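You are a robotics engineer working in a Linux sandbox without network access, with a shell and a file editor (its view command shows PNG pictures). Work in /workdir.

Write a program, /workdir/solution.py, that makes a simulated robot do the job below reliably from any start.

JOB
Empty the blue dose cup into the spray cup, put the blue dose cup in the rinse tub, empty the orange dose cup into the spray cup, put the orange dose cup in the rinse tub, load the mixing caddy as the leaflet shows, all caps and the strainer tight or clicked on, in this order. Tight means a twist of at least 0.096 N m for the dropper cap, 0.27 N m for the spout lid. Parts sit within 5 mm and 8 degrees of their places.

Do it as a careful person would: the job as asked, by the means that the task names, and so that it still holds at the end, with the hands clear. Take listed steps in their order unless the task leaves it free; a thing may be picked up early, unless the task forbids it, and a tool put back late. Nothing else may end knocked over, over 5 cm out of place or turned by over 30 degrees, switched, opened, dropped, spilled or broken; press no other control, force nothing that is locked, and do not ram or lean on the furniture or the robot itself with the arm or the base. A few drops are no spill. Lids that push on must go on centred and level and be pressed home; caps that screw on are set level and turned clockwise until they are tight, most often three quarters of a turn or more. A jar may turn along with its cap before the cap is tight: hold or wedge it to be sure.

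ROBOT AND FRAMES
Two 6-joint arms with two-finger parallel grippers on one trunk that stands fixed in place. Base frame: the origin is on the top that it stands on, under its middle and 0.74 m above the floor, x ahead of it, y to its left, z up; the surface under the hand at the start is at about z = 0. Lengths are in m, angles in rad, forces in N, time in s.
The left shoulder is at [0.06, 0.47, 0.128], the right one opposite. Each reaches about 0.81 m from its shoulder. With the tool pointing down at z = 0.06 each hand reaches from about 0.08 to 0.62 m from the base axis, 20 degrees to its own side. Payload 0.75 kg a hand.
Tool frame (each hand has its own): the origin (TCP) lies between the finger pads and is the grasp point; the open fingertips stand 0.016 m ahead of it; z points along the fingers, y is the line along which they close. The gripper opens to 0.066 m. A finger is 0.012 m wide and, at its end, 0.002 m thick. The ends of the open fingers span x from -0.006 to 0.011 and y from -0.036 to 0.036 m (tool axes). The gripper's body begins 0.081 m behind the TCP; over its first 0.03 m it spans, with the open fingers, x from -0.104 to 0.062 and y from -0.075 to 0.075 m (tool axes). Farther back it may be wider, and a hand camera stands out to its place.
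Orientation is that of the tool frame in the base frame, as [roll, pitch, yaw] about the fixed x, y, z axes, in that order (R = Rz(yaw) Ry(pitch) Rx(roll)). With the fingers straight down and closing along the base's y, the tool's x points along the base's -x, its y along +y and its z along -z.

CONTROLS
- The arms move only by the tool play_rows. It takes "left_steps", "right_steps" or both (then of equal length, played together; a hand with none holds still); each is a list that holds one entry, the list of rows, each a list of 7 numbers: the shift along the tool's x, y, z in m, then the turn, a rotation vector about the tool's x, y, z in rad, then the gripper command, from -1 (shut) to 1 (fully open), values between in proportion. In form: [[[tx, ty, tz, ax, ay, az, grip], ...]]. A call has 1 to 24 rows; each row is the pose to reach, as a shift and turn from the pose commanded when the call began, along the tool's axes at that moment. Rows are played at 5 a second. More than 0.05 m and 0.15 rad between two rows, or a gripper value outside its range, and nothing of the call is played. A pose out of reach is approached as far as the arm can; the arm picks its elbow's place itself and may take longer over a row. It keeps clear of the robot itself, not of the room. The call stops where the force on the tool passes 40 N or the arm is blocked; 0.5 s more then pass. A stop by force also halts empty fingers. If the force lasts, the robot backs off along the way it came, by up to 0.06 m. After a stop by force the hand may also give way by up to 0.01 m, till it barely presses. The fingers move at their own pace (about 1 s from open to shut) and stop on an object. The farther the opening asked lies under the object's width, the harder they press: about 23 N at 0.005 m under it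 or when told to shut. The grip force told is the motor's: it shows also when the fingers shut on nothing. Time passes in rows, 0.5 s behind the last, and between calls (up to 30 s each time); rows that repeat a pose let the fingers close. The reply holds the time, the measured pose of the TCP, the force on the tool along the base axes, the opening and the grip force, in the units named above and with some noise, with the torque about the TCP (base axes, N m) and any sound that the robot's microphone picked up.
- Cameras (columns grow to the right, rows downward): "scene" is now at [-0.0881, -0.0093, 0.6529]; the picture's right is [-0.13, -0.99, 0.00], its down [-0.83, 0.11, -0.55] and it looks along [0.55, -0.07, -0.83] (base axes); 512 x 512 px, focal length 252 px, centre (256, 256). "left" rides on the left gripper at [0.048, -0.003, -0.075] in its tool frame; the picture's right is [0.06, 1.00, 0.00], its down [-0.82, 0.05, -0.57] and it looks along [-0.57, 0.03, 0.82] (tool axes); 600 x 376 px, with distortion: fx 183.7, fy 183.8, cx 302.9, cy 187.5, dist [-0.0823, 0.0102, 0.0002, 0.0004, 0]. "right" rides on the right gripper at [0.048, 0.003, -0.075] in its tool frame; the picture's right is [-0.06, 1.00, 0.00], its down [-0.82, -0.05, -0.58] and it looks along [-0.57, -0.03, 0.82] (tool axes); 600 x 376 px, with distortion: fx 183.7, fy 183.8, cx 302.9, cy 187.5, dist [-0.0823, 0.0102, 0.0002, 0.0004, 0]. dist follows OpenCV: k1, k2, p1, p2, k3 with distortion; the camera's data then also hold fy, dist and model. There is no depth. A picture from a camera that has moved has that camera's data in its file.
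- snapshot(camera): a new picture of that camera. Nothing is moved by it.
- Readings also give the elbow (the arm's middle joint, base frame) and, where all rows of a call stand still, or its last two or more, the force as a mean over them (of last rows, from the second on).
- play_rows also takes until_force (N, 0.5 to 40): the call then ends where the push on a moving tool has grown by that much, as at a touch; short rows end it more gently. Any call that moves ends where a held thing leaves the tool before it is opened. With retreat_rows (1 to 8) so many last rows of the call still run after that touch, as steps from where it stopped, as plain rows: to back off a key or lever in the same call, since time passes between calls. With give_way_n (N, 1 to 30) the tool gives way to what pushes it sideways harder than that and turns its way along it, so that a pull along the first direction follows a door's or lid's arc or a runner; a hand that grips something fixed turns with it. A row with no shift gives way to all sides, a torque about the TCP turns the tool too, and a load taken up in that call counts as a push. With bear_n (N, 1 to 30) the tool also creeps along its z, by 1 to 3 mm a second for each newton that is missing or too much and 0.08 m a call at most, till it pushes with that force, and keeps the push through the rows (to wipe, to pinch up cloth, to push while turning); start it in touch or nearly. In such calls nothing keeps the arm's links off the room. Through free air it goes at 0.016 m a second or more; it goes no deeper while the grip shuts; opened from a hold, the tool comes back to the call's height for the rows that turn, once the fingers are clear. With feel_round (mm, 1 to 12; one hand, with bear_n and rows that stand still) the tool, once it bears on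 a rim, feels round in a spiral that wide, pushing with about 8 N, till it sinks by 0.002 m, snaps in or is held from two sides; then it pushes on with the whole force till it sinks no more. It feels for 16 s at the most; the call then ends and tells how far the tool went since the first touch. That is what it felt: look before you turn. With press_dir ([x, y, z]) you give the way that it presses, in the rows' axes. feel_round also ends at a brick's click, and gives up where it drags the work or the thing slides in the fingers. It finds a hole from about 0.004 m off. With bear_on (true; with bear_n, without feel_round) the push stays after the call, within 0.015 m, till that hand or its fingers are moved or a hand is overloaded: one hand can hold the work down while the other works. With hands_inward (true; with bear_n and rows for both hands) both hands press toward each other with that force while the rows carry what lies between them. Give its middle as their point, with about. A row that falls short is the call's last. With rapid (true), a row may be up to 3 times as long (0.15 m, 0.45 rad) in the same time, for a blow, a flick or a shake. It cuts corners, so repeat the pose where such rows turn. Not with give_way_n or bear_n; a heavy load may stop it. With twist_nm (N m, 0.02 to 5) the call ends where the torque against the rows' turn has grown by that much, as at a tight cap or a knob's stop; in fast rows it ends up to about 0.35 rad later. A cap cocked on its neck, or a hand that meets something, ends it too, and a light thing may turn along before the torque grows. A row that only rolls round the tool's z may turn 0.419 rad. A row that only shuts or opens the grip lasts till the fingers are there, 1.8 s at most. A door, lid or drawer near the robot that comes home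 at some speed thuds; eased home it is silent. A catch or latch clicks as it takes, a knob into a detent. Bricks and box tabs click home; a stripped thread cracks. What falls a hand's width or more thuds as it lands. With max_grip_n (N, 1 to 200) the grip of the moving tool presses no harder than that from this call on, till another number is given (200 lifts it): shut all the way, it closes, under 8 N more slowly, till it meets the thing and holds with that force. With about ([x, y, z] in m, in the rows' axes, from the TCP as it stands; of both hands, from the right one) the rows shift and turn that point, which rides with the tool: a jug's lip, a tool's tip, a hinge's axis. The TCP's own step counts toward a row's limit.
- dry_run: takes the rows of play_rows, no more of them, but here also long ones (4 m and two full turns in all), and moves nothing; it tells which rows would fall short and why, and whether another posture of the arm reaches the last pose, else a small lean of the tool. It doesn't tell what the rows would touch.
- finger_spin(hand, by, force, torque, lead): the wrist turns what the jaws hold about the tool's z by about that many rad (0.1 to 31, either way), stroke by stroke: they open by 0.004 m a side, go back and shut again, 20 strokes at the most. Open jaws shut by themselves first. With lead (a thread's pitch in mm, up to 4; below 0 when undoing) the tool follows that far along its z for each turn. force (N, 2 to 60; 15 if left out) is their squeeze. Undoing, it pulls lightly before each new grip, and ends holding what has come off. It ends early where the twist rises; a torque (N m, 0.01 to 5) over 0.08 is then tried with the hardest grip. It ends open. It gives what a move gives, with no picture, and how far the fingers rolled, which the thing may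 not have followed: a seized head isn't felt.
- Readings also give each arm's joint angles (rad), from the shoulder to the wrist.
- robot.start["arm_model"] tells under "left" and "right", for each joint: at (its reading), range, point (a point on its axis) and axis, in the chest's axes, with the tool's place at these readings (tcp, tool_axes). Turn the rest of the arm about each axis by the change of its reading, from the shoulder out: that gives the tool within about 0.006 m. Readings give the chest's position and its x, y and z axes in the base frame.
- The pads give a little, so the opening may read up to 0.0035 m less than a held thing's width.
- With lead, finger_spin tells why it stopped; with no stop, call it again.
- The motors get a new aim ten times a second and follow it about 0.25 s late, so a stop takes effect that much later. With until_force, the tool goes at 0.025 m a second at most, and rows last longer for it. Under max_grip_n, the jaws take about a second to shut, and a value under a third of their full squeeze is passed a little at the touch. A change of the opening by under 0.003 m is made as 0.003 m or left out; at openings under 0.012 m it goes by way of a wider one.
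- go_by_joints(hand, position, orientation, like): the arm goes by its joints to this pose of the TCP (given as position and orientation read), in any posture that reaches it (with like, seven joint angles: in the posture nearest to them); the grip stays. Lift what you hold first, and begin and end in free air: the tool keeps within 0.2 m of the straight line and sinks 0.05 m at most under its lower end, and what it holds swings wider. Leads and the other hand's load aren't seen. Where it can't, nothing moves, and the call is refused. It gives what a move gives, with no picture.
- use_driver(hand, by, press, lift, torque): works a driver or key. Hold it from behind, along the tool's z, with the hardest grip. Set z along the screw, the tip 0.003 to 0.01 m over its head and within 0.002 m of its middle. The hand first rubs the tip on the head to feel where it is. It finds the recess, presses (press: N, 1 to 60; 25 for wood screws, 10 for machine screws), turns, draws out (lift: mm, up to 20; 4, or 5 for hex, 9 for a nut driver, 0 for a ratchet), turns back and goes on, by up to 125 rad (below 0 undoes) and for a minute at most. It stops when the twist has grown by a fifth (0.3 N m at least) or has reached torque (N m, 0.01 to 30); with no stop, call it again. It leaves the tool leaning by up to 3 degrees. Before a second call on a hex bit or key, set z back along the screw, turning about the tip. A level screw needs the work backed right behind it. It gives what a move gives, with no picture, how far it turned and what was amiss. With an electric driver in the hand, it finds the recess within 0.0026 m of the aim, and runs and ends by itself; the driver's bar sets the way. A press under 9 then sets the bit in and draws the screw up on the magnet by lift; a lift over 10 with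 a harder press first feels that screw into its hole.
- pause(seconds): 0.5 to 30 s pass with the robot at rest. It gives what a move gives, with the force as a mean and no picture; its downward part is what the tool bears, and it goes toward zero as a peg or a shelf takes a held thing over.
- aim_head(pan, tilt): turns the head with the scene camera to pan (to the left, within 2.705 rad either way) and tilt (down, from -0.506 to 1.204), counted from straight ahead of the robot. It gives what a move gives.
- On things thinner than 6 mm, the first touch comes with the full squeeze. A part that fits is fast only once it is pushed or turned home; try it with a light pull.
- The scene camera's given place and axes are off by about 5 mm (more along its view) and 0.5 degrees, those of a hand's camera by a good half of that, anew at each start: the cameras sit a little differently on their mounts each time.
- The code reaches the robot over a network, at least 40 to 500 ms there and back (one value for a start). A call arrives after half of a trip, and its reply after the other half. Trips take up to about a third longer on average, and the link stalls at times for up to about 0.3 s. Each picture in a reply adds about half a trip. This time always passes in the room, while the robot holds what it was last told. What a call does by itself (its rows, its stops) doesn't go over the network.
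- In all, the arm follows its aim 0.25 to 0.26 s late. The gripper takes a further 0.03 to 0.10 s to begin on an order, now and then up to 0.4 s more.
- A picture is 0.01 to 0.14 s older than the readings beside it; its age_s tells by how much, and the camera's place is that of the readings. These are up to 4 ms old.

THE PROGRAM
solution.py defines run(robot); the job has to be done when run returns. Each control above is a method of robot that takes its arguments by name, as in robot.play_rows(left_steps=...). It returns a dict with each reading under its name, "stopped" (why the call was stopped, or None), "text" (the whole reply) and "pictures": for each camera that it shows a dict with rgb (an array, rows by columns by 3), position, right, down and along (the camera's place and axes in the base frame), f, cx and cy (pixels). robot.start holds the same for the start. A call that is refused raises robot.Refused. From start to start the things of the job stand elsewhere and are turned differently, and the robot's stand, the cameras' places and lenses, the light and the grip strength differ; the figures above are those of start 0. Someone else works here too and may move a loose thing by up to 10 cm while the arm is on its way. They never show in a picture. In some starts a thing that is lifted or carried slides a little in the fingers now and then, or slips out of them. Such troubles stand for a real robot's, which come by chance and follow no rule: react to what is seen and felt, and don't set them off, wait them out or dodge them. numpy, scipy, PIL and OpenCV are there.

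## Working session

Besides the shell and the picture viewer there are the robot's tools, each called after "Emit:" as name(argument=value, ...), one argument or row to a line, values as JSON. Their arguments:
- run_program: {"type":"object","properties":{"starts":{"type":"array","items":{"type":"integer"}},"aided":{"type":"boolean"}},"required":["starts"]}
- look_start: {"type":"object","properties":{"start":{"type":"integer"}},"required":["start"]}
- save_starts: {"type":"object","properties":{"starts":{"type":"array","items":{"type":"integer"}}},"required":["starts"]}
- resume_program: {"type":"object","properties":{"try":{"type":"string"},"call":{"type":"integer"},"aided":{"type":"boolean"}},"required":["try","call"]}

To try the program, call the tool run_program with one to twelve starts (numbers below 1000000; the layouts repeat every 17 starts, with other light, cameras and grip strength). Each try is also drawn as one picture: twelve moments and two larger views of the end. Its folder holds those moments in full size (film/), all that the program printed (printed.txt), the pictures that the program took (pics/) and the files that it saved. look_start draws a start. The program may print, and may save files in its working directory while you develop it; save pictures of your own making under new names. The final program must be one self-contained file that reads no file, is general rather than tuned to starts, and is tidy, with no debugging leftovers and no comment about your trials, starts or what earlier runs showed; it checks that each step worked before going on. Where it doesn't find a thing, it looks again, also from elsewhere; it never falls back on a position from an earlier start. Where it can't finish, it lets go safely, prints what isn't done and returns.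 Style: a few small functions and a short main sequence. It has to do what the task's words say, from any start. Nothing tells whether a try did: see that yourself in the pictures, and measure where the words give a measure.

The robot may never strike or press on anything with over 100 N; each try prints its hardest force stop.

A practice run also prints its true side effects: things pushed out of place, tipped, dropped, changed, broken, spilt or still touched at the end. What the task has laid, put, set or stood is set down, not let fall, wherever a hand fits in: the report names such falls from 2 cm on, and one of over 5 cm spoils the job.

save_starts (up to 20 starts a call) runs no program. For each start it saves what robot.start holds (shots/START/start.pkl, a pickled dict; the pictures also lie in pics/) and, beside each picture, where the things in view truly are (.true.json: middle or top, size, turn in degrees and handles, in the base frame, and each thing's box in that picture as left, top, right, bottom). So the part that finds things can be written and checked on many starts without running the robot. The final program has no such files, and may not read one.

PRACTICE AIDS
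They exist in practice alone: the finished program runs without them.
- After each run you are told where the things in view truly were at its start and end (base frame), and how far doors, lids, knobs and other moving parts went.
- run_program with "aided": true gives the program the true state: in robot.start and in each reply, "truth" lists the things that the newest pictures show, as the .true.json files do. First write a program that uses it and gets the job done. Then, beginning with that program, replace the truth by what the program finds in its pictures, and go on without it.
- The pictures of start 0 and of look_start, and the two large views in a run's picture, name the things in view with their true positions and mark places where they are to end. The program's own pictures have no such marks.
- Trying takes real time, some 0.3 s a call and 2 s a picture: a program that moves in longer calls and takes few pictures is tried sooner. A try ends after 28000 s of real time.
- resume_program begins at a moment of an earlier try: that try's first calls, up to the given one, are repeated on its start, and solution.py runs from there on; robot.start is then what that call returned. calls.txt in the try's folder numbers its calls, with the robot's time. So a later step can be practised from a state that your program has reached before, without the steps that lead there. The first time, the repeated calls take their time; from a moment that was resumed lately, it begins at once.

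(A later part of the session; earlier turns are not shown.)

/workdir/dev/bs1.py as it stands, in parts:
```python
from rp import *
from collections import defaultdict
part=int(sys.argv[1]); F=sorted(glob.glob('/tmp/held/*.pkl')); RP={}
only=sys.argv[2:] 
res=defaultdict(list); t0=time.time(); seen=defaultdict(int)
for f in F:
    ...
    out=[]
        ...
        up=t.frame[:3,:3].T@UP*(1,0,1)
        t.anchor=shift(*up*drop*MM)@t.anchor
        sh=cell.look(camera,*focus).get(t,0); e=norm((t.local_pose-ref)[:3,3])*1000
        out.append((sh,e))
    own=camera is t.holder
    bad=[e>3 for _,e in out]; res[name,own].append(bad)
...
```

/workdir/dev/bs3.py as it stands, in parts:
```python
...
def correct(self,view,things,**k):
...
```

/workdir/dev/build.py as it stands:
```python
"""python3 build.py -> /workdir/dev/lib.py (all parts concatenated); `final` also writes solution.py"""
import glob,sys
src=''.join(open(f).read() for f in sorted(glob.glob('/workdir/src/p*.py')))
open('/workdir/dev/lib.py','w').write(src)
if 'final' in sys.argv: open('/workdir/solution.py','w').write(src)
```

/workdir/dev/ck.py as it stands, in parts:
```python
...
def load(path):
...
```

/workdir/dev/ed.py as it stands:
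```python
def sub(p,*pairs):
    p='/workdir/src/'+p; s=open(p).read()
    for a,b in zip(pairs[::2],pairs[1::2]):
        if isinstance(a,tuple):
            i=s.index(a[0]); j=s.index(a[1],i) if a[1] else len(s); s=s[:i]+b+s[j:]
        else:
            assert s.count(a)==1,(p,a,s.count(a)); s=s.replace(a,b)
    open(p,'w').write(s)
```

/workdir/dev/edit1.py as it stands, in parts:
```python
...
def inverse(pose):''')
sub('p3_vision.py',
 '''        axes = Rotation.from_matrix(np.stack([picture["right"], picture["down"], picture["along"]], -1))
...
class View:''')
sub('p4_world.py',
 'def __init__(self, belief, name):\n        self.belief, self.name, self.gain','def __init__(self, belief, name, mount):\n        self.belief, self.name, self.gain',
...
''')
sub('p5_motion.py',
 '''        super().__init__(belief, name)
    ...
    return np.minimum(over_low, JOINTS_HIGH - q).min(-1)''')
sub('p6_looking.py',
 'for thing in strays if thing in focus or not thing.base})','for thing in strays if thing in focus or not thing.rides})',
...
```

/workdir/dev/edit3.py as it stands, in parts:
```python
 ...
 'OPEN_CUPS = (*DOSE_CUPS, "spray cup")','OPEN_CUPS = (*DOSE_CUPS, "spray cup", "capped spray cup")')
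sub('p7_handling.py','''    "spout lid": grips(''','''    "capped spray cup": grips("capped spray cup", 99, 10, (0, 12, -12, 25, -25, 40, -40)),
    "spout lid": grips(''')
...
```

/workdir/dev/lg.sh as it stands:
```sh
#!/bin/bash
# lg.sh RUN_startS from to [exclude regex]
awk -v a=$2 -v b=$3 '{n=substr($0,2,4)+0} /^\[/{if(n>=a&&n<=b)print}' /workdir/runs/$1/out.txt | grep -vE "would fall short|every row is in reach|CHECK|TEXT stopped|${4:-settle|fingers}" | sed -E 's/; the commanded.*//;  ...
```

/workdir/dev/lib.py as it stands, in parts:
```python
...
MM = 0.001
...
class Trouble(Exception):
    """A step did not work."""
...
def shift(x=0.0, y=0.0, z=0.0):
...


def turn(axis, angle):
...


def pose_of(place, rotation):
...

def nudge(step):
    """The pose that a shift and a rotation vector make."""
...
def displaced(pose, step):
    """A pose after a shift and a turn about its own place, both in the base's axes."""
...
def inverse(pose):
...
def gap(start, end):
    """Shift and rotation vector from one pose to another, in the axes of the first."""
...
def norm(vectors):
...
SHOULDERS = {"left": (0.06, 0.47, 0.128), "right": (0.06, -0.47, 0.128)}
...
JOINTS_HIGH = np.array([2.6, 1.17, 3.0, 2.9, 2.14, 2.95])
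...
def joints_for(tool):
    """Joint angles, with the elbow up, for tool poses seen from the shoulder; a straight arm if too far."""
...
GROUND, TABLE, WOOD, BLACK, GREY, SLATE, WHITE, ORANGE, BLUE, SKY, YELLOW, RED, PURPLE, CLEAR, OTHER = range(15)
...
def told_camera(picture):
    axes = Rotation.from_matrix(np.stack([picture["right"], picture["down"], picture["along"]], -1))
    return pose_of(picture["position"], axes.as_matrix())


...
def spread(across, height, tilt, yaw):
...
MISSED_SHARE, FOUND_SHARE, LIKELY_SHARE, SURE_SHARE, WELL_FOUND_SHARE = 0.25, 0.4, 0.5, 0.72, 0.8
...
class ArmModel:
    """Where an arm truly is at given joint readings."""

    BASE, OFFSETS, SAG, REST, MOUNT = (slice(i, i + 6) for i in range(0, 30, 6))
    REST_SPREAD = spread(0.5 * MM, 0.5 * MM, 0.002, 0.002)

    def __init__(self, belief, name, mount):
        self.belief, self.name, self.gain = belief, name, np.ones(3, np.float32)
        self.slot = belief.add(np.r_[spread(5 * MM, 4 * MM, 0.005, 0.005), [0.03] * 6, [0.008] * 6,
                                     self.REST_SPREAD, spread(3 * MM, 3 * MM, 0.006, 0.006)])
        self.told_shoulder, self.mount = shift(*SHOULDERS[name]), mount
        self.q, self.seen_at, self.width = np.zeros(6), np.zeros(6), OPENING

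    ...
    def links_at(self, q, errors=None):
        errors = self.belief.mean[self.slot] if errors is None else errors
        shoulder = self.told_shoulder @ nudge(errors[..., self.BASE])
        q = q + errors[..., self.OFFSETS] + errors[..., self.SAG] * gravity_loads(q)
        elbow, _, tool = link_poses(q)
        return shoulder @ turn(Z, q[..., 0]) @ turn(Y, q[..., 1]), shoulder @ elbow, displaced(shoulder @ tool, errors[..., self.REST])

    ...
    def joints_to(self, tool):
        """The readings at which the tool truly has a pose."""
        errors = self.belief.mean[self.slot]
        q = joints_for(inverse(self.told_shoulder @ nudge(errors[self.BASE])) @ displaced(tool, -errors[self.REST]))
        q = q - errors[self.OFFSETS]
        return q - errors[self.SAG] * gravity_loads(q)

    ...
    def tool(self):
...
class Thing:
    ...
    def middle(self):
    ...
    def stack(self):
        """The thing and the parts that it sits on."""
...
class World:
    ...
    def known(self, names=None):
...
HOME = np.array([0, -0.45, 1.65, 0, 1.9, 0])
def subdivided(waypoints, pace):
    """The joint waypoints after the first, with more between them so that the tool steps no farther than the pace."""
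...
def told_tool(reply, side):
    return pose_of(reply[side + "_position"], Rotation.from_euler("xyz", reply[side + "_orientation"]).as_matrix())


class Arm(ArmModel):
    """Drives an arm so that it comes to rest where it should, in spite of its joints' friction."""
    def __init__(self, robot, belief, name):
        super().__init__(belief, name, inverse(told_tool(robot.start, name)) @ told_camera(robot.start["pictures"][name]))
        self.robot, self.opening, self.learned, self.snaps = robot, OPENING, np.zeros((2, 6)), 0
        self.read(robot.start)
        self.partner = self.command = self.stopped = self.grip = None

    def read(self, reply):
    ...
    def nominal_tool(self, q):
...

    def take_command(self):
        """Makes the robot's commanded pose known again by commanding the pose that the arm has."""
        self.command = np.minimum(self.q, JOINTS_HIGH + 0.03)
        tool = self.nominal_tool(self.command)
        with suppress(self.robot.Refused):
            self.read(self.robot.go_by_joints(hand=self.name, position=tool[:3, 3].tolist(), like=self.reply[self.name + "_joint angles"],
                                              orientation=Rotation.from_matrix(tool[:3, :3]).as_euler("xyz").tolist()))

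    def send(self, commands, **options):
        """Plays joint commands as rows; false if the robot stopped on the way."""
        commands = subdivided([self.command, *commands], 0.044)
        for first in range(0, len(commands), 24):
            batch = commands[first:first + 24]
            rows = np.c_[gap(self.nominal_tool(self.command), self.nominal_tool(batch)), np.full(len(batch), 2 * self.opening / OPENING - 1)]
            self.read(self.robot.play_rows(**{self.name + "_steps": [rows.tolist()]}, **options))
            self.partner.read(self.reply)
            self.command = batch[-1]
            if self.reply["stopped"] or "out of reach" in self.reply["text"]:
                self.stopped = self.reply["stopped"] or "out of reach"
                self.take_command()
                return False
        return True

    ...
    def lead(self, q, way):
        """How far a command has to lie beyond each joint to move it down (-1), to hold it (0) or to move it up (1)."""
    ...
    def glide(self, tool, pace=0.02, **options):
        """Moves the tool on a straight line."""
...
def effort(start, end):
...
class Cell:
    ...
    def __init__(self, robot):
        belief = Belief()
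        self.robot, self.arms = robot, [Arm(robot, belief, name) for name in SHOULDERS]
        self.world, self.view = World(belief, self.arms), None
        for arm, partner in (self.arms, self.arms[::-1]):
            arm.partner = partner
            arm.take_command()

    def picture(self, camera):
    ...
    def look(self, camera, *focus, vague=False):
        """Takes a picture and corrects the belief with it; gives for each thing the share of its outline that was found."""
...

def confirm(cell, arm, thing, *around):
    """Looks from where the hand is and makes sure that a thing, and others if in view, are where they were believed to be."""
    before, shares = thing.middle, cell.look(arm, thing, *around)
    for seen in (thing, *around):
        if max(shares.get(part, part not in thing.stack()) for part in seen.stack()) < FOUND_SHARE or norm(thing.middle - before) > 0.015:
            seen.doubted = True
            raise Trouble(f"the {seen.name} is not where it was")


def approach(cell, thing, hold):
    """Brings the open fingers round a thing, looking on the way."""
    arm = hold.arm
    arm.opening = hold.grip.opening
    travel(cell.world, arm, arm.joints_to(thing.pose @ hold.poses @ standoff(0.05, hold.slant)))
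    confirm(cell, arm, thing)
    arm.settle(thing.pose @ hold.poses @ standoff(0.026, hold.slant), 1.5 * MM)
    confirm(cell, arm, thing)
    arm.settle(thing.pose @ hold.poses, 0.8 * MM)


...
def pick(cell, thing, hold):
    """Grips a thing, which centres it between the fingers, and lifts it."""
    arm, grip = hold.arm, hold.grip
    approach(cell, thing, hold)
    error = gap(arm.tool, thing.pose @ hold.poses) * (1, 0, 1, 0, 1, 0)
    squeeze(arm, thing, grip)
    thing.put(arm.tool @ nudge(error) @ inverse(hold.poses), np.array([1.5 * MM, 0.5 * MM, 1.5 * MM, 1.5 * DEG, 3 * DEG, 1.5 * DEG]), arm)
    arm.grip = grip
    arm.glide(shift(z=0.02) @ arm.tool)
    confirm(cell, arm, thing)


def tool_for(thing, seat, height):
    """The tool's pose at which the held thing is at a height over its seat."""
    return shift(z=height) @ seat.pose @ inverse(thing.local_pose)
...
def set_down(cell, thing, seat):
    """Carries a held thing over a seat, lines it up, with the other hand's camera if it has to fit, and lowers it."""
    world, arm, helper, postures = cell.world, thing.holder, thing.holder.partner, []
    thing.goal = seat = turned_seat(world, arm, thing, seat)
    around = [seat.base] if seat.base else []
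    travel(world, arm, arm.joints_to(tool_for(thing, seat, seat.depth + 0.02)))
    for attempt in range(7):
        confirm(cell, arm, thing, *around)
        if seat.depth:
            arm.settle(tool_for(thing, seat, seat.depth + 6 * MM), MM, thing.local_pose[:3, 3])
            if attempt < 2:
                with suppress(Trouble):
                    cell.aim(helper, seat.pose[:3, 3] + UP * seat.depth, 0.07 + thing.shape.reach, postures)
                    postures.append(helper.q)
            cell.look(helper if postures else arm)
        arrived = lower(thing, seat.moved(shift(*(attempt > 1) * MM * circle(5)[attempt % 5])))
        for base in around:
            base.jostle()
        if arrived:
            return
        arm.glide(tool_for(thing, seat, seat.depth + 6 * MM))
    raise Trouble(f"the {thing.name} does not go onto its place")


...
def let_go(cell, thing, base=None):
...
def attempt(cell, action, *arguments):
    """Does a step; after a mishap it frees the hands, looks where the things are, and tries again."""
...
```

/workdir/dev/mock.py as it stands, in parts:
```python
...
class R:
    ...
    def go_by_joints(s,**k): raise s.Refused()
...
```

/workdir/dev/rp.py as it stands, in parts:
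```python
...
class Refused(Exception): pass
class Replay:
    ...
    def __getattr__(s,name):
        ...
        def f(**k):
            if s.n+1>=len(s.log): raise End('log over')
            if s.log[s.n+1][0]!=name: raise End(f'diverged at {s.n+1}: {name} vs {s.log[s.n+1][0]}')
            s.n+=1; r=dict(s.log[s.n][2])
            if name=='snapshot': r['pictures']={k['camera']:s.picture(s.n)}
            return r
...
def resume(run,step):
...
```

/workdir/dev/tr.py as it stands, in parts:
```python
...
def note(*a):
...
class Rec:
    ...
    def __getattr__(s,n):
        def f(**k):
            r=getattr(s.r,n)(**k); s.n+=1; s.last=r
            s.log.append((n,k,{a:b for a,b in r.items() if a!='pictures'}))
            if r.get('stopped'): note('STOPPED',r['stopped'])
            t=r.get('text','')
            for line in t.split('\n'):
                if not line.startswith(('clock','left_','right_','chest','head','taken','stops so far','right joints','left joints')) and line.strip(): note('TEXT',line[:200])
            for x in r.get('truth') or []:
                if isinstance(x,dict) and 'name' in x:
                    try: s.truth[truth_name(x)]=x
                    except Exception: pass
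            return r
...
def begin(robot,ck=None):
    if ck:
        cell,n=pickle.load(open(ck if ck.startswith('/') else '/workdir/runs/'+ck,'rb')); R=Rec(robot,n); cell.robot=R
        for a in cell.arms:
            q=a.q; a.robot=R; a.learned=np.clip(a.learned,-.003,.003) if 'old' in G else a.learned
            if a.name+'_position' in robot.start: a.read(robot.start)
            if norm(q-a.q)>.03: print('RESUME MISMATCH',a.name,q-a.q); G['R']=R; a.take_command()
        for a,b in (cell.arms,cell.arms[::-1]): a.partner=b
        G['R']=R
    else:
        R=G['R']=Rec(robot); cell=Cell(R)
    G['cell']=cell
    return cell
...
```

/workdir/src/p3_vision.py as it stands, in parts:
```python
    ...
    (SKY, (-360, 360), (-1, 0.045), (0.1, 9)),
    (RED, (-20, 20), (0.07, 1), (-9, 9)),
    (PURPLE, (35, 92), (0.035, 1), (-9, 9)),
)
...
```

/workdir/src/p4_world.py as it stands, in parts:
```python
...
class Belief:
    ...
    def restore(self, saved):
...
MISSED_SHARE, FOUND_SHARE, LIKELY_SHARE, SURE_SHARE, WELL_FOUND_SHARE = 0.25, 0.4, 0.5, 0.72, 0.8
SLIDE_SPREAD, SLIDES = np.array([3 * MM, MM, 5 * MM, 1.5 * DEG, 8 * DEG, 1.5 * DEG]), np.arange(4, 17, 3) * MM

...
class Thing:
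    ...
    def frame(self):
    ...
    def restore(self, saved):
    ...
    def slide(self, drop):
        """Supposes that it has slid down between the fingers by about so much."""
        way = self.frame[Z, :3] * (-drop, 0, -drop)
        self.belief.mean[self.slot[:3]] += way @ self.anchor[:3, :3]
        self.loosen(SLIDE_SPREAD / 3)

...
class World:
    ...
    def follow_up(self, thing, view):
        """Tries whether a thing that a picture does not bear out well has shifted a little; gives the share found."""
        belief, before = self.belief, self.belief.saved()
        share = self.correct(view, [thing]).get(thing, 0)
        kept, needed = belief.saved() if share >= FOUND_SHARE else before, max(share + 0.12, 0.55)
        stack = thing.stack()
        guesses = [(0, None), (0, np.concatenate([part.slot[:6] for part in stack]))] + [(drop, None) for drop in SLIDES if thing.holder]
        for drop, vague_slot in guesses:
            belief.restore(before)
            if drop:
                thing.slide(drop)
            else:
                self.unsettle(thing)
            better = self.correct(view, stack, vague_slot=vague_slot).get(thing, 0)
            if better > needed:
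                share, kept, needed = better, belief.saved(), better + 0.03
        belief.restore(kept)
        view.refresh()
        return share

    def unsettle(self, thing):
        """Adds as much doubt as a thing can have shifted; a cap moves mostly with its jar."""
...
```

```bash
cd /workdir/dev; export OMP_NUM_THREADS=1; awk '{n=substr($0,2,4)+0} /^\[/{if(n>=986&&n<=1006)print}' /workdir/runs/042_start36/out.txt | cut -c1-200; cat > x2.py <<'E'
from rp import *
cell,R=resume('042_start36',16)
_s=Arm.send
def send(self,commands,**k):
    r=_s(self,commands,**k)
    if self.name=='left' and 985<R.n<1007: print(R.n,'is',self.q.round(3),'cmd-is',(self.command-self.q).round(3),'learned',self.learned[0].round(3),self.reply['left_contact_force'],self.reply['left_ft_torque'],self.tool[:3,3].round(3))
    if R.n>1007: raise End
    return r
Arm.send=send
try: attempt(cell,*cell.steps[0][1:])
except End as e: print(e)
E
cp lib.py /tmp/lib_new.py; cp ../bak/lib_042.py lib.py; python3 x2.py; cp /tmp/lib_new.py lib.py; sed -n 112,154p ../src/p1_geometry.py
```

```text
[ 986]   look left dtool [ 0.2  2.7 -0.2] strai:90(1.1,1.8)
[ 986] set_down  strainer seat(capped spray cup,[0.294 0.043 0.105])
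[ 989]   look left dtool [ 0.3  2.8 -1.8] cap_spr:85 strai:63
[ 995]   settle left calls 6 err [ 5.4  2.9 -3.1] [ -1.  -5. -17.]
[ 997]   look right dtool [ 0.1  0.2 -0. ] strai:83(2.0,2.2)
[ 997]   lower strainer seat(capped spray cup,[0.293 0.043 0.105])
[1003]     settle left calls 6 err [ 2.2  2.8 -2.1] [  1. -12. -13.]
[1006]    -> False
988 is [-1.486  0.88   0.975  1.275  1.968  1.187] cmd-is [-0.007 -0.062  0.079 -0.003 -0.047 -0.028] learned [-0.008  0.04  -0.04   0.015  0.023  0.025] [1.1, -13.4, -2.3] [0.12, 0.0, 0.19] [0.281 0.028 0.15 ]
990 is [-1.487  0.859  1.046  1.254  1.922  1.12 ] cmd-is [-0.006 -0.045  0.066  0.003 -0.04  -0.02 ] learned [-0.008  0.018 -0.002  0.01   0.002  0.009] [0.1, 7.6, -1.6] [-0.07, 0.14, -0.08] [0.282 0.031 0.139]
991 is [-1.486  0.84   1.072  1.251  1.909  1.117] cmd-is [-0.006 -0.037  0.063  0.003 -0.039 -0.026] learned [-0.007  0.008  0.021  0.008 -0.011  0.   ] [-0.4, 6.6, -1.5] [-0.07, 0.1, -0.1] [0.283 0.032 0.141]
992 is [-1.487  0.835  1.095  1.249  1.899  1.101] cmd-is [-0.005 -0.036  0.055  0.004 -0.038 -0.018] learned [-0.007  0.004  0.036  0.006 -0.019 -0.008] [-0.4, 8.6, -0.8] [-0.12, 0.18, -0.19] [0.283 0.034 0.138]
993 is [-1.486  0.831  1.096  1.245  1.897  1.099] cmd-is [-0.005 -0.035  0.059  0.007 -0.042 -0.019] learned [-0.006  0.     0.04   0.006 -0.025 -0.011] [-0.9, 8.3, -0.5] [-0.04, 0.14, -0.06] [0.283 0.034 0.139]
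994 is [-1.485  0.826  1.101  1.249  1.887  1.092] cmd-is [-0.005 -0.032  0.053  0.003 -0.037 -0.013] learned [-0.006 -0.001  0.04   0.006 -0.03  -0.013] [-0.2, -0.3, -0.6] [0.02, -0.1, 0.02] [0.284 0.034 0.14 ]
995 is [-1.485  0.827  1.094  1.25   1.887  1.099] cmd-is [-0.005 -0.033  0.061  0.002 -0.039 -0.021] learned [-0.006 -0.002  0.04   0.005 -0.032 -0.013] [-1.6, 10.3, -0.3] [-0.09, 0.09, -0.07] [0.284 0.032 0.141]
998 is [-1.485  0.86   1.095  1.281  1.902  1.089] cmd-is [-0.008 -0.053  0.07  -0.003 -0.044 -0.026] learned [-0.006 -0.002  0.04   0.004 -0.034 -0.013] [-0.3, 5.5, -2.0] [0.0, -0.09, 0.06] [0.286 0.033 0.132]
999 is [-1.485  0.844  1.099  1.274  1.893  1.081] cmd-is [-0.008 -0.043  0.066  0.002 -0.038 -0.022] learned [-0.006 -0.009  0.04   0.002 -0.037 -0.017] [1.1, -3.2, -1.2] [-0.03, 0.08, -0.09] [0.286 0.033 0.137]
1000 is [-1.486  0.838  1.103  1.275  1.894  1.078] cmd-is [-0.008 -0.039  0.062  0.002 -0.039 -0.021] learned [-0.007 -0.01   0.04   0.002 -0.037 -0.018] [0.7, 8.1, -0.5] [-0.1, 0.15, -0.15] [0.285 0.033 0.139]
1001 is [-1.489  0.851  1.106  1.273  1.893  1.076] cmd-is [-0.006 -0.051  0.059  0.004 -0.037 -0.019] learned [-0.007 -0.01   0.04   0.002 -0.037 -0.019] [1.3, -2.7, -3.4] [0.01, -0.05, -0.06] [0.284 0.033 0.132]
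1002 is [-1.489  0.832  1.116  1.276  1.893  1.071] cmd-is [-0.005 -0.036  0.048  0.001 -0.038 -0.014] learned [-0.007 -0.014  0.04   0.002 -0.037 -0.019] [-0.5, 6.9, -1.2] [0.03, -0.11, 0.05] [0.284 0.034 0.139]
1003 is [-1.487  0.843  1.107  1.27   1.895  1.081] cmd-is [-0.007 -0.045  0.058  0.006 -0.039 -0.024] learned [-0.006 -0.012  0.04   0.002 -0.037 -0.019] [-0.3, 5.7, -2.3] [-0.07, 0.14, -0.09] [0.284 0.034 0.135]
1004 is [-1.488  0.848  1.117  1.273  1.884  1.057] cmd-is [-0.006 -0.039  0.051  0.    -0.034 -0.017] learned [-0.006 -0.013  0.04   0.003 -0.037 -0.02 ] [0.8, -4.5, -1.3] [0.03, -0.12, 0.03] [0.285 0.033 0.13 ]
1005 is [-1.488  0.849  1.116  1.272  1.887  1.061] cmd-is [-0.006 -0.037  0.052  0.    -0.038 -0.023] learned [-0.006 -0.013  0.04   0.003 -0.037 -0.02 ] [-1.0, 4.3, -1.6] [0.03, -0.16, 0.14] [0.285 0.034 0.13 ]
1006 is [-1.487  0.853  1.111  1.277  1.89   1.054] cmd-is [-0.006 -0.039  0.058 -0.006 -0.042 -0.019] learned [-0.006 -0.013  0.04   0.003 -0.037 -0.02 ] [0.5, 4.8, 1.8] [0.02, -0.02, -0.1] [0.285 0.033 0.13 ]

    return np.stack(np.meshgrid(*axes, indexing="ij"), -1).reshape(-1, len(axes))


# ---------------------------------------------------------------- the arms' build

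SHOULDERS = {"left": (0.06, 0.47, 0.128), "right": (0.06, -0.47, 0.128)}
JOINT_SIGNS = {"left": np.array([-1, 1, 1, -1, 1, -1]), "right": np.ones(6)}
UPPER_ARM, UPPER_BEND = np.hypot(0.06, 0.3), np.arctan2(0.06, 0.3)
FOREARM, HAND = 0.3, 0.1997
JOINTS_LOW = np.array([-2.6, -1.7, 0.55, -2.9, 0.2, -2.95])
JOINTS_HIGH = np.array([2.6, 1.17, 3.0, 2.9, 2.14, 2.95])
OPENING = 0.066


def link_poses(q):
    """Poses of elbow, wrist and tool, seen from the shoulder."""
    q = np.moveaxis(q, -1, 0)
    elbow = turn(Z, q[0]) @ turn(Y, q[1]) @ shift(0.06, 0, 0.3) @ turn(Y, q[2])
    wrist = elbow @ shift(z=FOREARM) @ turn(Z, q[3]) @ turn(Y, q[4])
    return elbow, wrist, wrist @ turn(Z, q[5]) @ shift(z=HAND)


def joints_for(tool):
    """Joint angles, with the elbow up, for tool poses seen from the shoulder; a straight arm if too far."""
    wrist = tool[..., :3, 3] - HAND * tool[..., :3, 2]
    waist = np.arctan2(wrist[..., 1], wrist[..., 0])
    cosine = (norm(wrist) ** 2 - UPPER_ARM ** 2 - FOREARM ** 2) / (2 * UPPER_ARM * FOREARM)
    bend = np.arccos(np.clip(cosine, -1, 1))
    lean = (np.arctan2(norm(wrist[..., :2]), wrist[..., 2])
            - np.arctan2(FOREARM * np.sin(bend), UPPER_ARM + FOREARM * np.cos(bend)))
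    rest = turn(Y, -lean - bend) @ turn(Z, -waist) @ tool
    return np.stack([waist, lean - UPPER_BEND, bend + UPPER_BEND, np.arctan2(rest[..., 1, 2], rest[..., 0, 2]),
                     tilt_of(rest), np.arctan2(rest[..., 2, 1], -rest[..., 2, 0])], -1)


def gravity_loads(q):
    """How hard the arm's own weight pulls on each joint, about 1 at the most."""
    upper, fore = q[..., 1] + UPPER_BEND, q[..., 1] + q[..., 2]
    sin_roll, cos_roll, sin_pitch, cos_pitch = np.sin(q[..., 3]), np.cos(q[..., 3]), np.sin(q[..., 4]), np.cos(q[..., 4])
    hand = np.cos(fore) * cos_roll * sin_pitch + np.sin(fore) * cos_pitch
    return np.stack([0 * fore, 0.5 * np.sin(upper) + 0.4 * np.sin(fore) + 0.1 * hand,
                     0.78 * np.sin(fore) + 0.22 * hand, -np.sin(fore) * sin_roll * sin_pitch,
                     np.sin(fore) * cos_roll * cos_pitch + np.cos(fore) * sin_pitch, 0 * fore], -1)
```

```bash
cd /workdir/dev; grep -h "STOPPED" ../runs/042_start*/out.txt | sed -E 's/^\[[ 0-9]*\] *//; s/[0-9.]+/N/g' | sort | uniq -c | sort -rn | cut -c1-330 | head; grep -h -i "refus" ../runs/042_start*/calls.txt | sed -E 's/[0-9.]+/N/g' | sort | uniq -c | head;  awk '{n=substr($0,2,4)+0} /^\[/{if(n>=862&&n<=875)print}' /workdir/runs/042_start36/out.txt | cut -c1-300; sed -n 865,878p ../runs/042_start36/calls.txt
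```

```text
     70 STOPPED stopped in row N (right hand): the torque grew by the amount asked; the commanded pose is now the measured one
     27 STOPPED stopped in row N (left hand): the torque grew by the amount asked; the commanded pose is now the measured one
[ 862]   fingers right (0.066) -> 0.066 0.0 moved [-0.4  0.   0. ]
[ 863]   look right dtool [ 0.1 -0.4  0.4] spo_lid:80
[ 863]   stroke 6 grip(w60,l-0) resisted False cap [294.5  44.8  98. ] tilt 0.3 ([0.294, 0.047, 0.097], 72.0, 0, [0.08, 0.115]) ([0.294, 0.047, 0.049], 155.0, 0, [0.008, 0.09])
[ 865]   look right dtool [ 0.6 -0.5 -0.1] spo_lid:79
[ 868]   settle right calls 3 err [0.2 0.3 1.9] [-1. -2.  0.]
[ 869]   fingers right (0,200) -> 0.0576 32.8 moved [-0.1 -0.3  1. ]
[ 870]   STOPPED stopped in row 4 (right hand): the torque grew by the amount asked; the commanded pose is now the measured one
[ 870]   TEXT stopped in row 4 (right hand): the torque grew by the amount asked; the commanded pose is now the measured one
[ 872]   fingers right (0.066) -> 0.066 0.1 moved [ 0.1 -3.1 -4. ]
[ 873]   look right dtool [ 0.7 -0.6 -0.1] caddy:65(1.4,0.3) spo_lid:38
[ 873]   TROUBLE the spout lid is not where it was
[ 873] recover  keep_load=1
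[ 875]   fingers right (0.08) -> 0.066 0.1 moved [ 0.1  0.1 -0.5]
865 2051.6 s snapshot
866 2054.2 s play_rows
867 2055.7 s play_rows
868 2057.2 s play_rows
869 2059.0 s play_rows
870 2060.6 s play_rows
871 2062.3 s play_rows
872 2064.0 s play_rows
873 2064.3 s snapshot
874 2066.9 s play_rows
875 2068.5 s play_rows
876 2070.0 s play_rows
877 2071.8 s play_rows
878 2074.7 s play_rows
```

```bash
cd /workdir/dev; for s in 22 33 34 36 37 38 40 41 42 43 44 47; do python3 - $s <<'E'
import pickle,sys
L=pickle.load(open(f'/workdir/runs/042_start{sys.argv[1]}/log.pkl','rb'))
print(sys.argv[1],[(i,'left' if 'left_steps' in l[1] else 'right') for i,l in enumerate(L[:-1]) if l[0]=='play_rows' and (l[2]['stopped'] or 'out of reach' in l[2]['text']) and L[i+1][0]!='go_by_joints'])
E
done; W=130 ./lg.sh 042_start40 860 1075 "inspect |find |INSPECTED|fingers" | cut -c1-150 | grep -v "look " | head -90
```

```text
22 [(1009, 'right'), (1022, 'right')]
33 [(907, 'right'), (918, 'right')]
34 [(873, 'right'), (883, 'right')]
36 [(535, 'left'), (546, 'left'), (683, 'left'), (693, 'left'), (870, 'right'), (935, 'left'), (945, 'left')]
37 [(527, 'right'), (662, 'right'), (672, 'right'), (770, 'right'), (772, 'right'), (785, 'right'), (787, 'right'), (866, 'right'), (875, 'right')]
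38 [(696, 'right'), (706, 'right')]
40 [(1066, 'left'), (1113, 'left'), (1125, 'left')]
41 [(529, 'right'), (542, 'right'), (689, 'right'), (701, 'right'), (900, 'right'), (910, 'right')]
42 [(688, 'right'), (698, 'right'), (866, 'right'), (874, 'right')]
43 [(527, 'right'), (660, 'right'), (668, 'right'), (891, 'right'), (953, 'left'), (966, 'left')]
44 [(591, 'right')]
47 [(686, 'right'), (697, 'right'), (877, 'right'), (889, 'right')]
[ 865] settle left calls 6 err [-0.6 -0.8 0.6] [ 2. -3. 2.]
[ 872] settle left calls 6 err [ 2. 0.2 -12.5] [-21. 20. -0.]
[ 874] TROUBLE the spout lid is not where it was
[ 874] recover keep_load=1
[ 890] -> 1.237
[ 891] screw_on spray cup spout lid
[ 891] plan_twist (1.528,hold(right,grip(w52,l-70),1),hold(left,grip(w60,l-0),7))
[ 891] approach spray cup hold(right,grip(w52,l-70),1)
[ 896] settle right calls 2 err [-1. 0.3 -1.7] [-2. -1. 7.]
[ 898] settle right calls 1 err [-0.1 -0.2 0.2] [ 3. 1. -1.]
[ 899] approach spout lid hold(left,grip(w60,l-0),1)
[ 904] settle left calls 2 err [ 0.9 -0.3 -1.4] [-2. 2. -3.]
[ 911] settle left calls 6 err [ 2.4 -0.6 -10.5] [-14. 16. -3.]
[ 913] TROUBLE the spout lid is not where it was
[ 913] recover keep_load=2
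[ 929] -> 1.17
[ 930] screw_on spray cup spout lid
[ 930] plan_twist (1.525,hold(right,grip(w52,l-70),1),hold(left,grip(w60,l-0),7))
[ 930] approach spray cup hold(right,grip(w52,l-70),1)
[ 935] settle right calls 2 err [ 1.6 -0. -0.6] [-0. 1. -8.]
[ 940] settle right calls 4 err [ 1.2 -0. 0.2] [ 3. 4. -3.]
[ 941] approach spout lid hold(left,grip(w60,l-0),1)
[ 950] settle left calls 6 err [ 1.1 1.4 -8.8] [-11. 12. -1.]
[ 957] settle left calls 6 err [ 1.4 0.3 -12.7] [-24. 24. -4.]
[ 959] TROUBLE the left arm cannot reach there
[ 959] recover keep_load=0
[ 975] -> 1.087
[ 980] -> 1.252
[ 982] screw_on spray cup spout lid
[ 982] plan_twist (1.122,hold(right,grip(w52,l-70),1),hold(left,grip(w60,l-0),6))
[ 982] approach spray cup hold(right,grip(w52,l-70),1)
[ 987] settle right calls 2 err [ 1.7 -0.7 1. ] [3. 5. 1.]
[ 990] settle right calls 2 err [ 0.9 -0.3 0.7] [ 2. -0. -0.]
[ 991] approach spout lid hold(left,grip(w60,l-0),1)
[1000] settle left calls 6 err [0. 0.6 5.2] [ 4. -4. -1.]
[1007] settle left calls 6 err [-0.5 0.3 -7.6] [-9. 9. 3.]
[1015] settle left calls 6 err [ 0.7 0.8 -2.8] [-3. 2. -0.]
[1020] stroke 5 grip(w60,l-0) resisted False cap [300. -50.4 102. ] tilt 0.1 ([0.296, -0.049, 0.102], -75.0, 0, [0.084, 0.119]) ([
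[1028] settle left calls 6 err [ 0.1 0.2 -3.1] [-6. -0. 1.]
[1033] stroke 5 grip(w60,l-0) resisted False cap [299.5 -49.8 101. ] tilt 0.3 ([0.296, -0.048, 0.1], -125.0, 0, [0.083, 0.118]) ([
[1041] settle left calls 6 err [0. 0.1 6. ] [ 6. -2. 1.]
[1046] stroke 5 grip(w60,l-0) resisted False cap [299.3 -49.5 100.9] tilt 0.2 ([0.296, -0.048, 0.1], -175.0, 0, [0.083, 0.118]) ([
[1051] settle left calls 3 err [-0.1 -0.4 -0.2] [2. 2. 2.]
[1056] stroke 5 grip(w60,l-0) resisted False cap [299.3 -49.7 100.2] tilt 0.3 ([0.296, -0.048, 0.1], 134.0, 0, [0.082, 0.117]) ([0
[1064] settle left calls 6 err [ 0.5 -1.2 5.3] [ 6. -0. -2.]
[1066] STOPPED row 3 (left hand): the torque grew by the amount asked
[1069] stroke 5 grip(w60,l-0) resisted True cap [298.4 -48.8 100.2] tilt 1.3 ([0.295, -0.047, 0.1], 134.0, 1, [0.082, 0.118]) ([0.
```

```bash
cd /workdir/dev; export OMP_NUM_THREADS=1; python3 - <<'E'
s=open('rp.py').read()
s=s.replace("            if s.log[s.n+1][0]!=name:","            if s.log[s.n+1][0]!=name=='go_by_joints': raise Refused()\n            if s.log[s.n+1][0]!=name:")
open('rp.py','w').write(s)
E
cat > x3.py <<'E'
from dv import *
# command bookkeeping from the log: offset at HOME
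for st in sys.argv[1:]:
  L=pickle.load(open(f'/workdir/runs/042_start{st}/log.pkl','rb'))
  for side in 'left','right':
    cmd=None; out=[]
    for i,(n,k,r) in enumerate(L):
        if n=='go_by_joints' and k['hand']==side: cmd=pose_of(k['position'],Rotation.from_euler('xyz',k['orientation']).as_matrix()); out.append('S')
        if n=='play_rows' and side+'_steps' in k and cmd is not None:
            cmd=cmd@nudge(np.array(k[side+'_steps'][0][-1][:6]))
            if r['stopped']: cmd=told_tool(r,side); out.append(f'x{i}')
            t=told_tool(r,side); q=joints_for(inverse(shift(*SHOULDERS[side]))@t)
            if effort(q,HOME)<.08: out.append(str((1000*gap(cmd,t)[:3]).round().astype(int)).replace('  ',' ').replace('[ ','['))
    print(st,side,' '.join(out))
E
python3 x3.py 36 43 41 | cut -c1-900
```

```text
36 left S [-3 1 5] [-2 0 5] [-2 1 4] [-1 0 4] [-3 0 4] [-1 1 4] [-3 -1 8] [-1 -1 4] [0 -2 4] [-2 0 4] [-3 1 4] x400 S x409 S [-3 0 4] [-3 0 5] [-2 -1 5] x535 x546 [3 2 2] [5 2 2] [3 0 6] [4 2 3] x683 x693 [9 3 6] [9 1 4] [9 3 4] [11 1 5] [8 -1 4] [11 0 5] x935 x945 [18 1 1] [15 2 5] [16 3 2] [16 3 0] [14 -3 4] [16 1 0] [16 2 2] [13 0 4] [16 2 0] [18 1 0] [19 1 -1] [18 1 -3] [16 1 0] [18 1 2] [16 3 -1] [17 2 1] [16 1 -3] [16 -2 2] [18 1 -2] [16 0 0] [16 1 0]
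36 right S [-2 1 3] [-2 0 3] [-2 0 5] [-2 0 4] [-2 0 5] [-1 0 5] [-2 2 5] [-1 -1 4] [-6 2 3] [-3 1 4] [0 -2 12] [0 -2 13] [2 -3 16] [4 -2 13] [2 -4 13] [0 -1 12] [0 -1 16] [3 -1 13] [1 -2 11] x870 [-6 -7 3] [0 -9 10] [-5 -7 9] [-1 -8 9] [-2 -7 14] [0 -8 10] [-2 -9 13] [-2 -9 10] [1 -7 11] [0 -8 8] [0 -8 9] [-4 -9 10] [0 -10 10] [1 -8 10] [-4 -8 11] [-2 -8 9] [0 -8 10] [0 -8 10] [-1 -6 14] [1 -7 9] [-1 -7 10] [0 -8 9] [-2 -7 15] [-1 -8 10] [0 -8 12] [1 -7 11] [-2 -7 16] [1 -9 10] [0 -8 9] [-1 -7 14] [0 -8 9]
43 left S [-1 0 5] [-2 1 5] [-3 -1 5] [-2 0 5] [-2 1 5] [-1 0 3] [-3 -1 9] [-2 0 4] [-2 1 4] [-4 1 4] x373 S x383 S [-2 0 4] [-3 -2 7] [-2 -1 3] [-1 0 5] [-1 1 6] [-3 0 10] [-1 0 5] [-4 -5 -1] [-5 -3 -1] [-5 -6 -1] [-2 -3 1] x953 x966 [23 2 1] [19 3 4] [20 2 5] [22 3 1] [18 1 6] [19 2 3] [18 4 2] [20 3 3]
43 right S [-2 1 4] [-2 0 3] [-1 1 4] [-2 -1 5] [-6 1 5] [-3 1 4] [-1 1 5] [-3 1 3] [-4 2 8] [-2 0 4] [-2 -3 11] [-3 -2 12] x515 S x527 [-7 -5 3] [-8 -3 6] [-6 -4 1] [-8 -5 3] x660 x668 [-5 -5 1] [-5 -4 2] [-7 -4 5] [-3 -5 0] [-5 -7 1] [-4 -4 1] [-5 -6 2] x891 [-1 -4 2] [-5 -4 4] [-1 -4 3] [0 -3 3] [2 -8 7] [1 -5 11] [3 -6 7] [3 -7 7] [3 -8 10] [3 -8 7] [0 -6 11] [3 -7 7] [3 -7 7] [1 -6 11] [3 -7 7] [2 -6 8] [1 -6 12] [3 -7 6]
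41 left S [-2 2 6] [-3 0 6] [-1 0 4] [-1 0 5] [-1 -1 6] [-1 -1 4] [-1 0 5] [-3 -2 9] [-2 0 3] [-2 -1 4] [-3 -2 4] x386 S x395 S [-4 0 4] [-1 1 5] [-2 0 8] [-1 1 5] [-3 0 2] [-5 -2 1] [-6 -2 -1] [-4 -2 -2] [-8 -4 -3] [-9 -4 -6] [-8 -5 -6] [-8 -4 -5] [-5 -3 -6] [-7 -6 -2] [-8 -7 -10] [-9 -7 -6] [-10 -8 -7] [-11 -7 -3] [-10 -6 -9] [-10 -6 -8] [-10 -8 -7] [-11 -7 -7]
41 right S [-1 1 4] [0 -1 2] [-2 0 3] [-3 2 3] [-1 0 3] [-2 0 4] [-2 -1 4] [-5 1 7] [-3 -1 2] [-2 0 8] [-1 0 7] x529 x542 [-9 -5 2] [-8 -5 6] [-6 -6 0] [-7 -5 4] x689 x701 [-7 -4 1] [-8 -3 4] [-5 -4 0] [-7 -3 4] [-3 -4 -1] [-6 -3 4] [-4 -5 0] x900 x910 [-17 -4  2] [-17 -4  1] [-17 -3  2] [-18 -3  7] [-16 -5  0] [-21 -3  8] [-19 -5  2]
```

```bash
cd /workdir/dev; export OMP_NUM_THREADS=1; python3 - <<'E'
from ed import sub
sub('p4_world.py','''        guesses = [(0, None), (0, np.concatenate([part.slot[:6] for part in stack]))] + [(drop, None) for drop in SLIDES if thing.holder]
        for drop, vague_slot in guesses:
            belief.restore(before)
            if drop:
                thing.slide(drop)
            else:
                self.unsettle(thing)
            better = self.correct(view, stack, vague_slot=vague_slot).get(thing, 0)
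''','''        guesses = [(None, None), (None, np.concatenate([part.slot[:6] for part in stack]))]
        for drop, vague_slot in guesses + [(drop, None) for drop in SLIDES if thing.holder]:
            belief.restore(before)
            if drop is None:
                self.unsettle(thing)
            else:
                thing.slide(drop)
            better = self.correct(view, stack, vague_slot=vague_slot).get(thing, 0)
''',
'''        """Supposes that it has slid down between the fingers by about so much."""
        way = self.frame[Z, :3] * (-drop, 0, -drop)
        self.belief.mean[self.slot[:3]] += way @ self.anchor[:3, :3]
''','''        """Supposes that it has slid down between the fingers by about so much since it was gripped."""
        self.belief.mean[self.slot[:6]] = [*self.frame[Z, :3] * (-drop, 0, -drop) @ self.anchor[:3, :3], 0, 0, 0]
''','np.arange(4, 17, 3) * MM','np.arange(-6, 25, 3) * MM')
sub('p3_vision.py','''    (RED, (-20, 20), (0.07, 1), (-9, 9)),
''','''    (YELLOW, (-112, -62), (0.06, 1), (0.2, 9)),
    (RED, (-20, 20), (0.07, 1), (-9, 9)),
''')
s=open('bs1.py').read()
s=s.replace("""        t.anchor=shift(*up*drop*MM)@t.anchor
""","""        t.anchor=shift(*up*drop*MM)@t.anchor
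        if drop and (f,) in REF: ref=REF[f,]
""").replace("        out.append((sh,e))","        out.append((sh,e))\n        if not drop and sh>share+.1: REF[f,]=t.local_pose").replace("res=defaultdict(list);","REF={}; res=defaultdict(list);")
open('bs1.py','w').write(s)
E
python3 build.py; python3 bs3.py 36_1008;  python3 bs3.py 36_1017; (python3 bs1.py 0 > /tmp/c1.txt 2>&1 & python3 bs1.py 1 > /tmp/c2.txt 2>&1; wait); cat /tmp/c1.txt /tmp/c2.txt | grep -v SUM | sort -k3 | cut -c1-100
```

```text
13 ['vague_slot'] 0.62 [-13.5  -1.1  14.2] [ 0.3 -0.5  0. ]
1 [] 0.63 [-13.5  -1.1  14.2] [ 0.2 -0.5  0. ]
1 ['vague_slot'] 0.68 [-21.2  -1.   24.6] [0.6 4.6 0. ]
1 ['vague_slot'] 0.5 [-21.8   1.8  27.2] [0.8 4.3 0. ]
1 ['vague_slot'] 0.29 [-6.6  0.4 12.8] [-0.3 -2.5 -0. ]
1 ['vague_slot'] 0.9 [-11.7  -1.4  13. ] [ 0.8 -2.1  0. ]
1 ['vague_slot'] 0.9 [-12.   -1.4  13.5] [ 0.8 -2.2  0. ]
1 ['vague_slot'] 0.87 [-12.6  -1.4  14.2] [ 0.6 -2.   0. ]
1 ['vague_slot'] 0.57 [-18.7  -1.1  22.2] [-1.  -6.5 -0. ]
1 ['vague_slot'] 0.25 [-24.2   0.6  13.9] [-0.1  6.8  0. ]
1 ['vague_slot'] 0.42 [-26.3   0.9  15.8] [0.3 6.8 0. ]
1 ['vague_slot'] 0.42 [-27.6   0.8  18.6] [0.1 4.5 0. ]
1 ['vague_slot'] 0.4 [-29.    0.7  21.8] [0.1 1.  0. ]
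1 ['vague_slot'] 0.13 [-32.6   0.1  19.3] [ 0.1 -1.5 -0. ]
1 ['vague_slot'] 0.14 [-37.8  -0.5  15.9] [-0.1  2.1  0. ]
13 ['vague_slot'] 0.07 [-21.2  -0.9  24.1] [ 0.1 -0.1  0. ]
1 [] 0.08 [-21.1  -0.9  24.1] [ 0.1 -0.1  0. ]
1 ['vague_slot'] 0.35 [-26.6  -1.2  12.3] [ 0.8 -2.7  0.1]
1 ['vague_slot'] 0.34 [-26.6  -1.2  12.2] [ 0.8 -2.4  0. ]
1 ['vague_slot'] 0.35 [-7.8  0.  11.9] [-0.6 -5.2  0. ]
1 ['vague_slot'] 0.95 [-13.5   0.1  12.8] [-0.5 -4.2  0. ]
1 ['vague_slot'] 0.98 [-13.8   0.   12.8] [-0.5 -4.2  0. ]
1 ['vague_slot'] 0.89 [-14.  -0.  13.] [-0.5 -6.2  0. ]
1 ['vague_slot'] 0.41 [-18.4   0.   13.6] [-0.7 -4.1 -0. ]
1 ['vague_slot'] 0.16 [-23.    0.   14.4] [-0.5 -4.5  0. ]
1 ['vague_slot'] 0.34 [-26.5  -0.1  12.5] [-0.3 -3.6  0. ]
1 ['vague_slot'] 0.34 [-26.8  -0.1  12.9] [-0.5 -4.9  0. ]
1 ['vague_slot'] 0.35 [-27.   -0.2  13.4] [-0.7 -6.5  0. ]
1 ['vague_slot'] 0.14 [-30.6  -0.2  14.5] [-0.4 -7.7  0. ]
1 ['vague_slot'] 0.17 [-35.6   0.   15.7] [-0.8 -6.5 -0. ]
259.66545486450195
317.5118033885956
22 664 black cap other 0.78 0.77/0.0 0.87/1.4 0.00/12.6
40 651 black cap other 0.80 0.80/0.0 0.00/7.7 0.00/12.7
33 612 black cap other 0.84 0.84/0.0 0.93/5.2 0.93/4.8
36 586 black cap other 0.90 0.90/0.0 0.00/7.9 0.00/12.9
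36 578 black cap own 0.66 0.66/0.0 0.62/4.9 0.70/1.8
33 457 blue cap other 0.72 0.75/0.0 0.75/9.6 0.74/10.4
36 1476 dust cap other 0.62 0.72/3.5 0.70/2.1 0.74/0.6
40 1232 dust cap other 0.62 0.89/3.1 0.90/0.1 0.91/0.2
33 283 paint other 0.90 0.90/0.0 0.93/2.9 0.81/12.9
36 779 spout lid other 0.54 0.88/3.0 0.85/0.1 0.87/1.0
22 903 spout lid other 0.70 0.91/4.5 0.90/1.0 0.91/1.1
38 754 spray cup other 0.42 0.96/10.0 0.95/0.1 0.94/1.3
38 745 spray cup own 0.49 0.91/26.7 0.92/0.0 0.56/5.6
38 742 spray cup own 0.53 0.80/27.7 0.74/0.3 0.56/32.5
36 730 spray cup own 0.56 0.56/0.0 0.30/9.6 0.30/14.6
36 1017 strainer other 0.08 0.95/13.9 1.00/0.6 0.97/0.5
36 1008 strainer own 0.70 0.90/14.8 0.91/0.3 0.91/0.2
```

```bash
cd /workdir/dev; export OMP_NUM_THREADS=1; python3 - <<'E'
from ed import sub
sub('p5_motion.py','''        self.read(robot.start)
        self.partner = self.command = self.stopped = self.grip = None
''','''        self.partner = self.stopped = self.grip = None
        self.read(robot.start)
        self.guess_command()
''',
('    def take_command(self):','    def send('),'''    def guess_command(self):
        """At the start and after any stop, the commanded pose is only roughly known."""
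        self.command, self.adrift = np.minimum(self.q + self.lead(self.q, 0), JOINTS_HIGH + 0.03), True

    def fix_command(self):
        """Makes the commanded pose known by commanding it as a whole, which the robot may refuse near the other arm."""
        tool = self.nominal_tool(self.command)
        with suppress(self.robot.Refused):
            self.read(self.robot.go_by_joints(hand=self.name, position=tool[:3, 3].tolist(), like=self.reply[self.name + "_joint angles"],
                                              orientation=Rotation.from_matrix(tool[:3, :3]).as_euler("xyz").tolist()))
            self.adrift = False

''',
'''        commands = subdivided([self.command, *commands], 0.044)
''','''        if self.adrift:
            self.fix_command()
        commands = subdivided([self.command, *commands], 0.044)
''',
'''                self.take_command()
                return False''','''                self.guess_command()
                self.partner.guess_command()
                return False''')
sub('p6_looking.py','''        for arm, partner in (self.arms, self.arms[::-1]):
            arm.partner = partner
            arm.take_command()
''','''        self.arms[0].partner, self.arms[1].partner = self.arms[::-1]
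''')
sub('p4_world.py','''    BASE, OFFSETS, SAG, REST, MOUNT = (slice(i, i + 6) for i in range(0, 30, 6))''','''    BASE, OFFSETS, SAG, REST, MOUNT, JAWS = *(slice(i, i + 6) for i in range(0, 30, 6)), 30''',
'''spread(3 * MM, 3 * MM, 0.006, 0.006)])
        self.told''','''spread(3 * MM, 3 * MM, 0.006, 0.006), MM])
        self.told''',
'''        return shoulder @ turn(Z, q[..., 0]) @ turn(Y, q[..., 1]), shoulder @ elbow, displaced(shoulder @ tool, errors[..., self.REST])''',
'''        tool = displaced(shoulder @ tool, errors[..., self.REST]) @ shift(y=errors[..., self.JAWS])
        return shoulder @ turn(Z, q[..., 0]) @ turn(Y, q[..., 1]), shoulder @ elbow, tool''',
'''        q = joints_for(inverse(self.told_shoulder @ nudge(errors[self.BASE])) @ displaced(tool, -errors[self.REST]))
        q = q - errors[self.OFFSETS]
''','''        tool = displaced(tool @ shift(y=-errors[self.JAWS]), -errors[self.REST])
        q = joints_for(inverse(self.told_shoulder @ nudge(errors[self.BASE])) @ tool) - errors[self.OFFSETS]
''')
sub('p7_handling.py',('def confirm(','def approach('),'''def confirm(cell, arm, thing, *around):
    """Looks from where the hand is and makes sure that a thing, and others if in view, are still there; tells how far it has moved."""
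    before, shares = thing.middle, cell.look(arm, thing, *around)
    moved = norm(thing.middle - before)
    for seen in (thing, *around):
        if max(shares.get(part, part not in thing.stack()) for part in seen.stack()) < FOUND_SHARE or moved > 0.015 and not thing.holder:
            seen.doubted = True
            raise Trouble(f"the {seen.name} is not where it was")
    return moved


''',
'''    """Grips a thing, which centres it between the fingers, and lifts it."""
    arm, grip = hold.arm, hold.grip
    approach(cell, thing, hold)
''','''    """Grips a thing, which centres it between the fingers, and lifts it; if it slides far, it is put back."""
    arm, grip = hold.arm, hold.grip
    approach(cell, thing, hold)
    base, height = thing.base, thing.middle[Z]
''',
'''    arm.glide(shift(z=0.02) @ arm.tool)
    confirm(cell, arm, thing)
''','''    arm.glide(shift(z=0.02) @ arm.tool)
    if confirm(cell, arm, thing) > 0.011:
        arm.glide(shift(z=height - thing.middle[Z]) @ arm.tool, 0.004, free=False)
        let_go(cell, thing, base)
        raise Trouble(f"the {thing.name} slides in the fingers")
''',
'''            cell.look(helper if postures else arm)
''','''            if cell.look(helper if postures else arm).get(thing, 1) < MISSED_SHARE:
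                raise Trouble(f"the {thing.name} is not where the hand should have it")
''')
s=open('tr.py').read()
s=s.replace("""            r=getattr(s.r,n)(**k); s.n+=1""","""            try: r=getattr(s.r,n)(**k)
            except s.Refused as e: note('REFUSED',n,k.get('hand'),str(e)[:150]); raise
            s.n+=1""").replace("a.take_command()","a.guess_command()")
open('tr.py','w').write(s)
E
python3 build.py; grep -n "def displaced" -A6 lib.py; grep -n "^def shift" -A8 lib.py; grep -n "take_command" lib.py *.py | head; cat build.py
```

```text
57:def displaced(pose, step):
58-    """A pose after a shift and a turn about its own place, both in the base's axes."""
59-    return pose_of(pose[..., :3, 3] + step[..., :3], nudge(step)[..., :3, :3] @ pose[..., :3, :3])
60-
61-
62-def inverse(pose):
63-    back = np.swapaxes(pose[..., :3, :3], -1, -2)
30:def shift(x=0.0, y=0.0, z=0.0):
31-    place = np.stack(np.broadcast_arrays(x, y, z), -1)
32-    pose = np.tile(np.eye(4), place.shape[:-1] + (1, 1))
33-    pose[..., :3, 3] = place
34-    return pose
35-
36-
37-def turn(axis, angle):
38-    pose = np.tile(np.eye(4), np.shape(angle) + (1, 1))
e6.py:5:    ho,arm=cell.arms; arm.take_command(); arm.learned*=0
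"""python3 build.py -> /workdir/dev/lib.py (all parts concatenated); `final` also writes solution.py"""
import glob,sys
src=''.join(open(f).read() for f in sorted(glob.glob('/workdir/src/p*.py')))
open('/workdir/dev/lib.py','w').write(src)
if 'final' in sys.argv: open('/workdir/solution.py','w').write(src)
```

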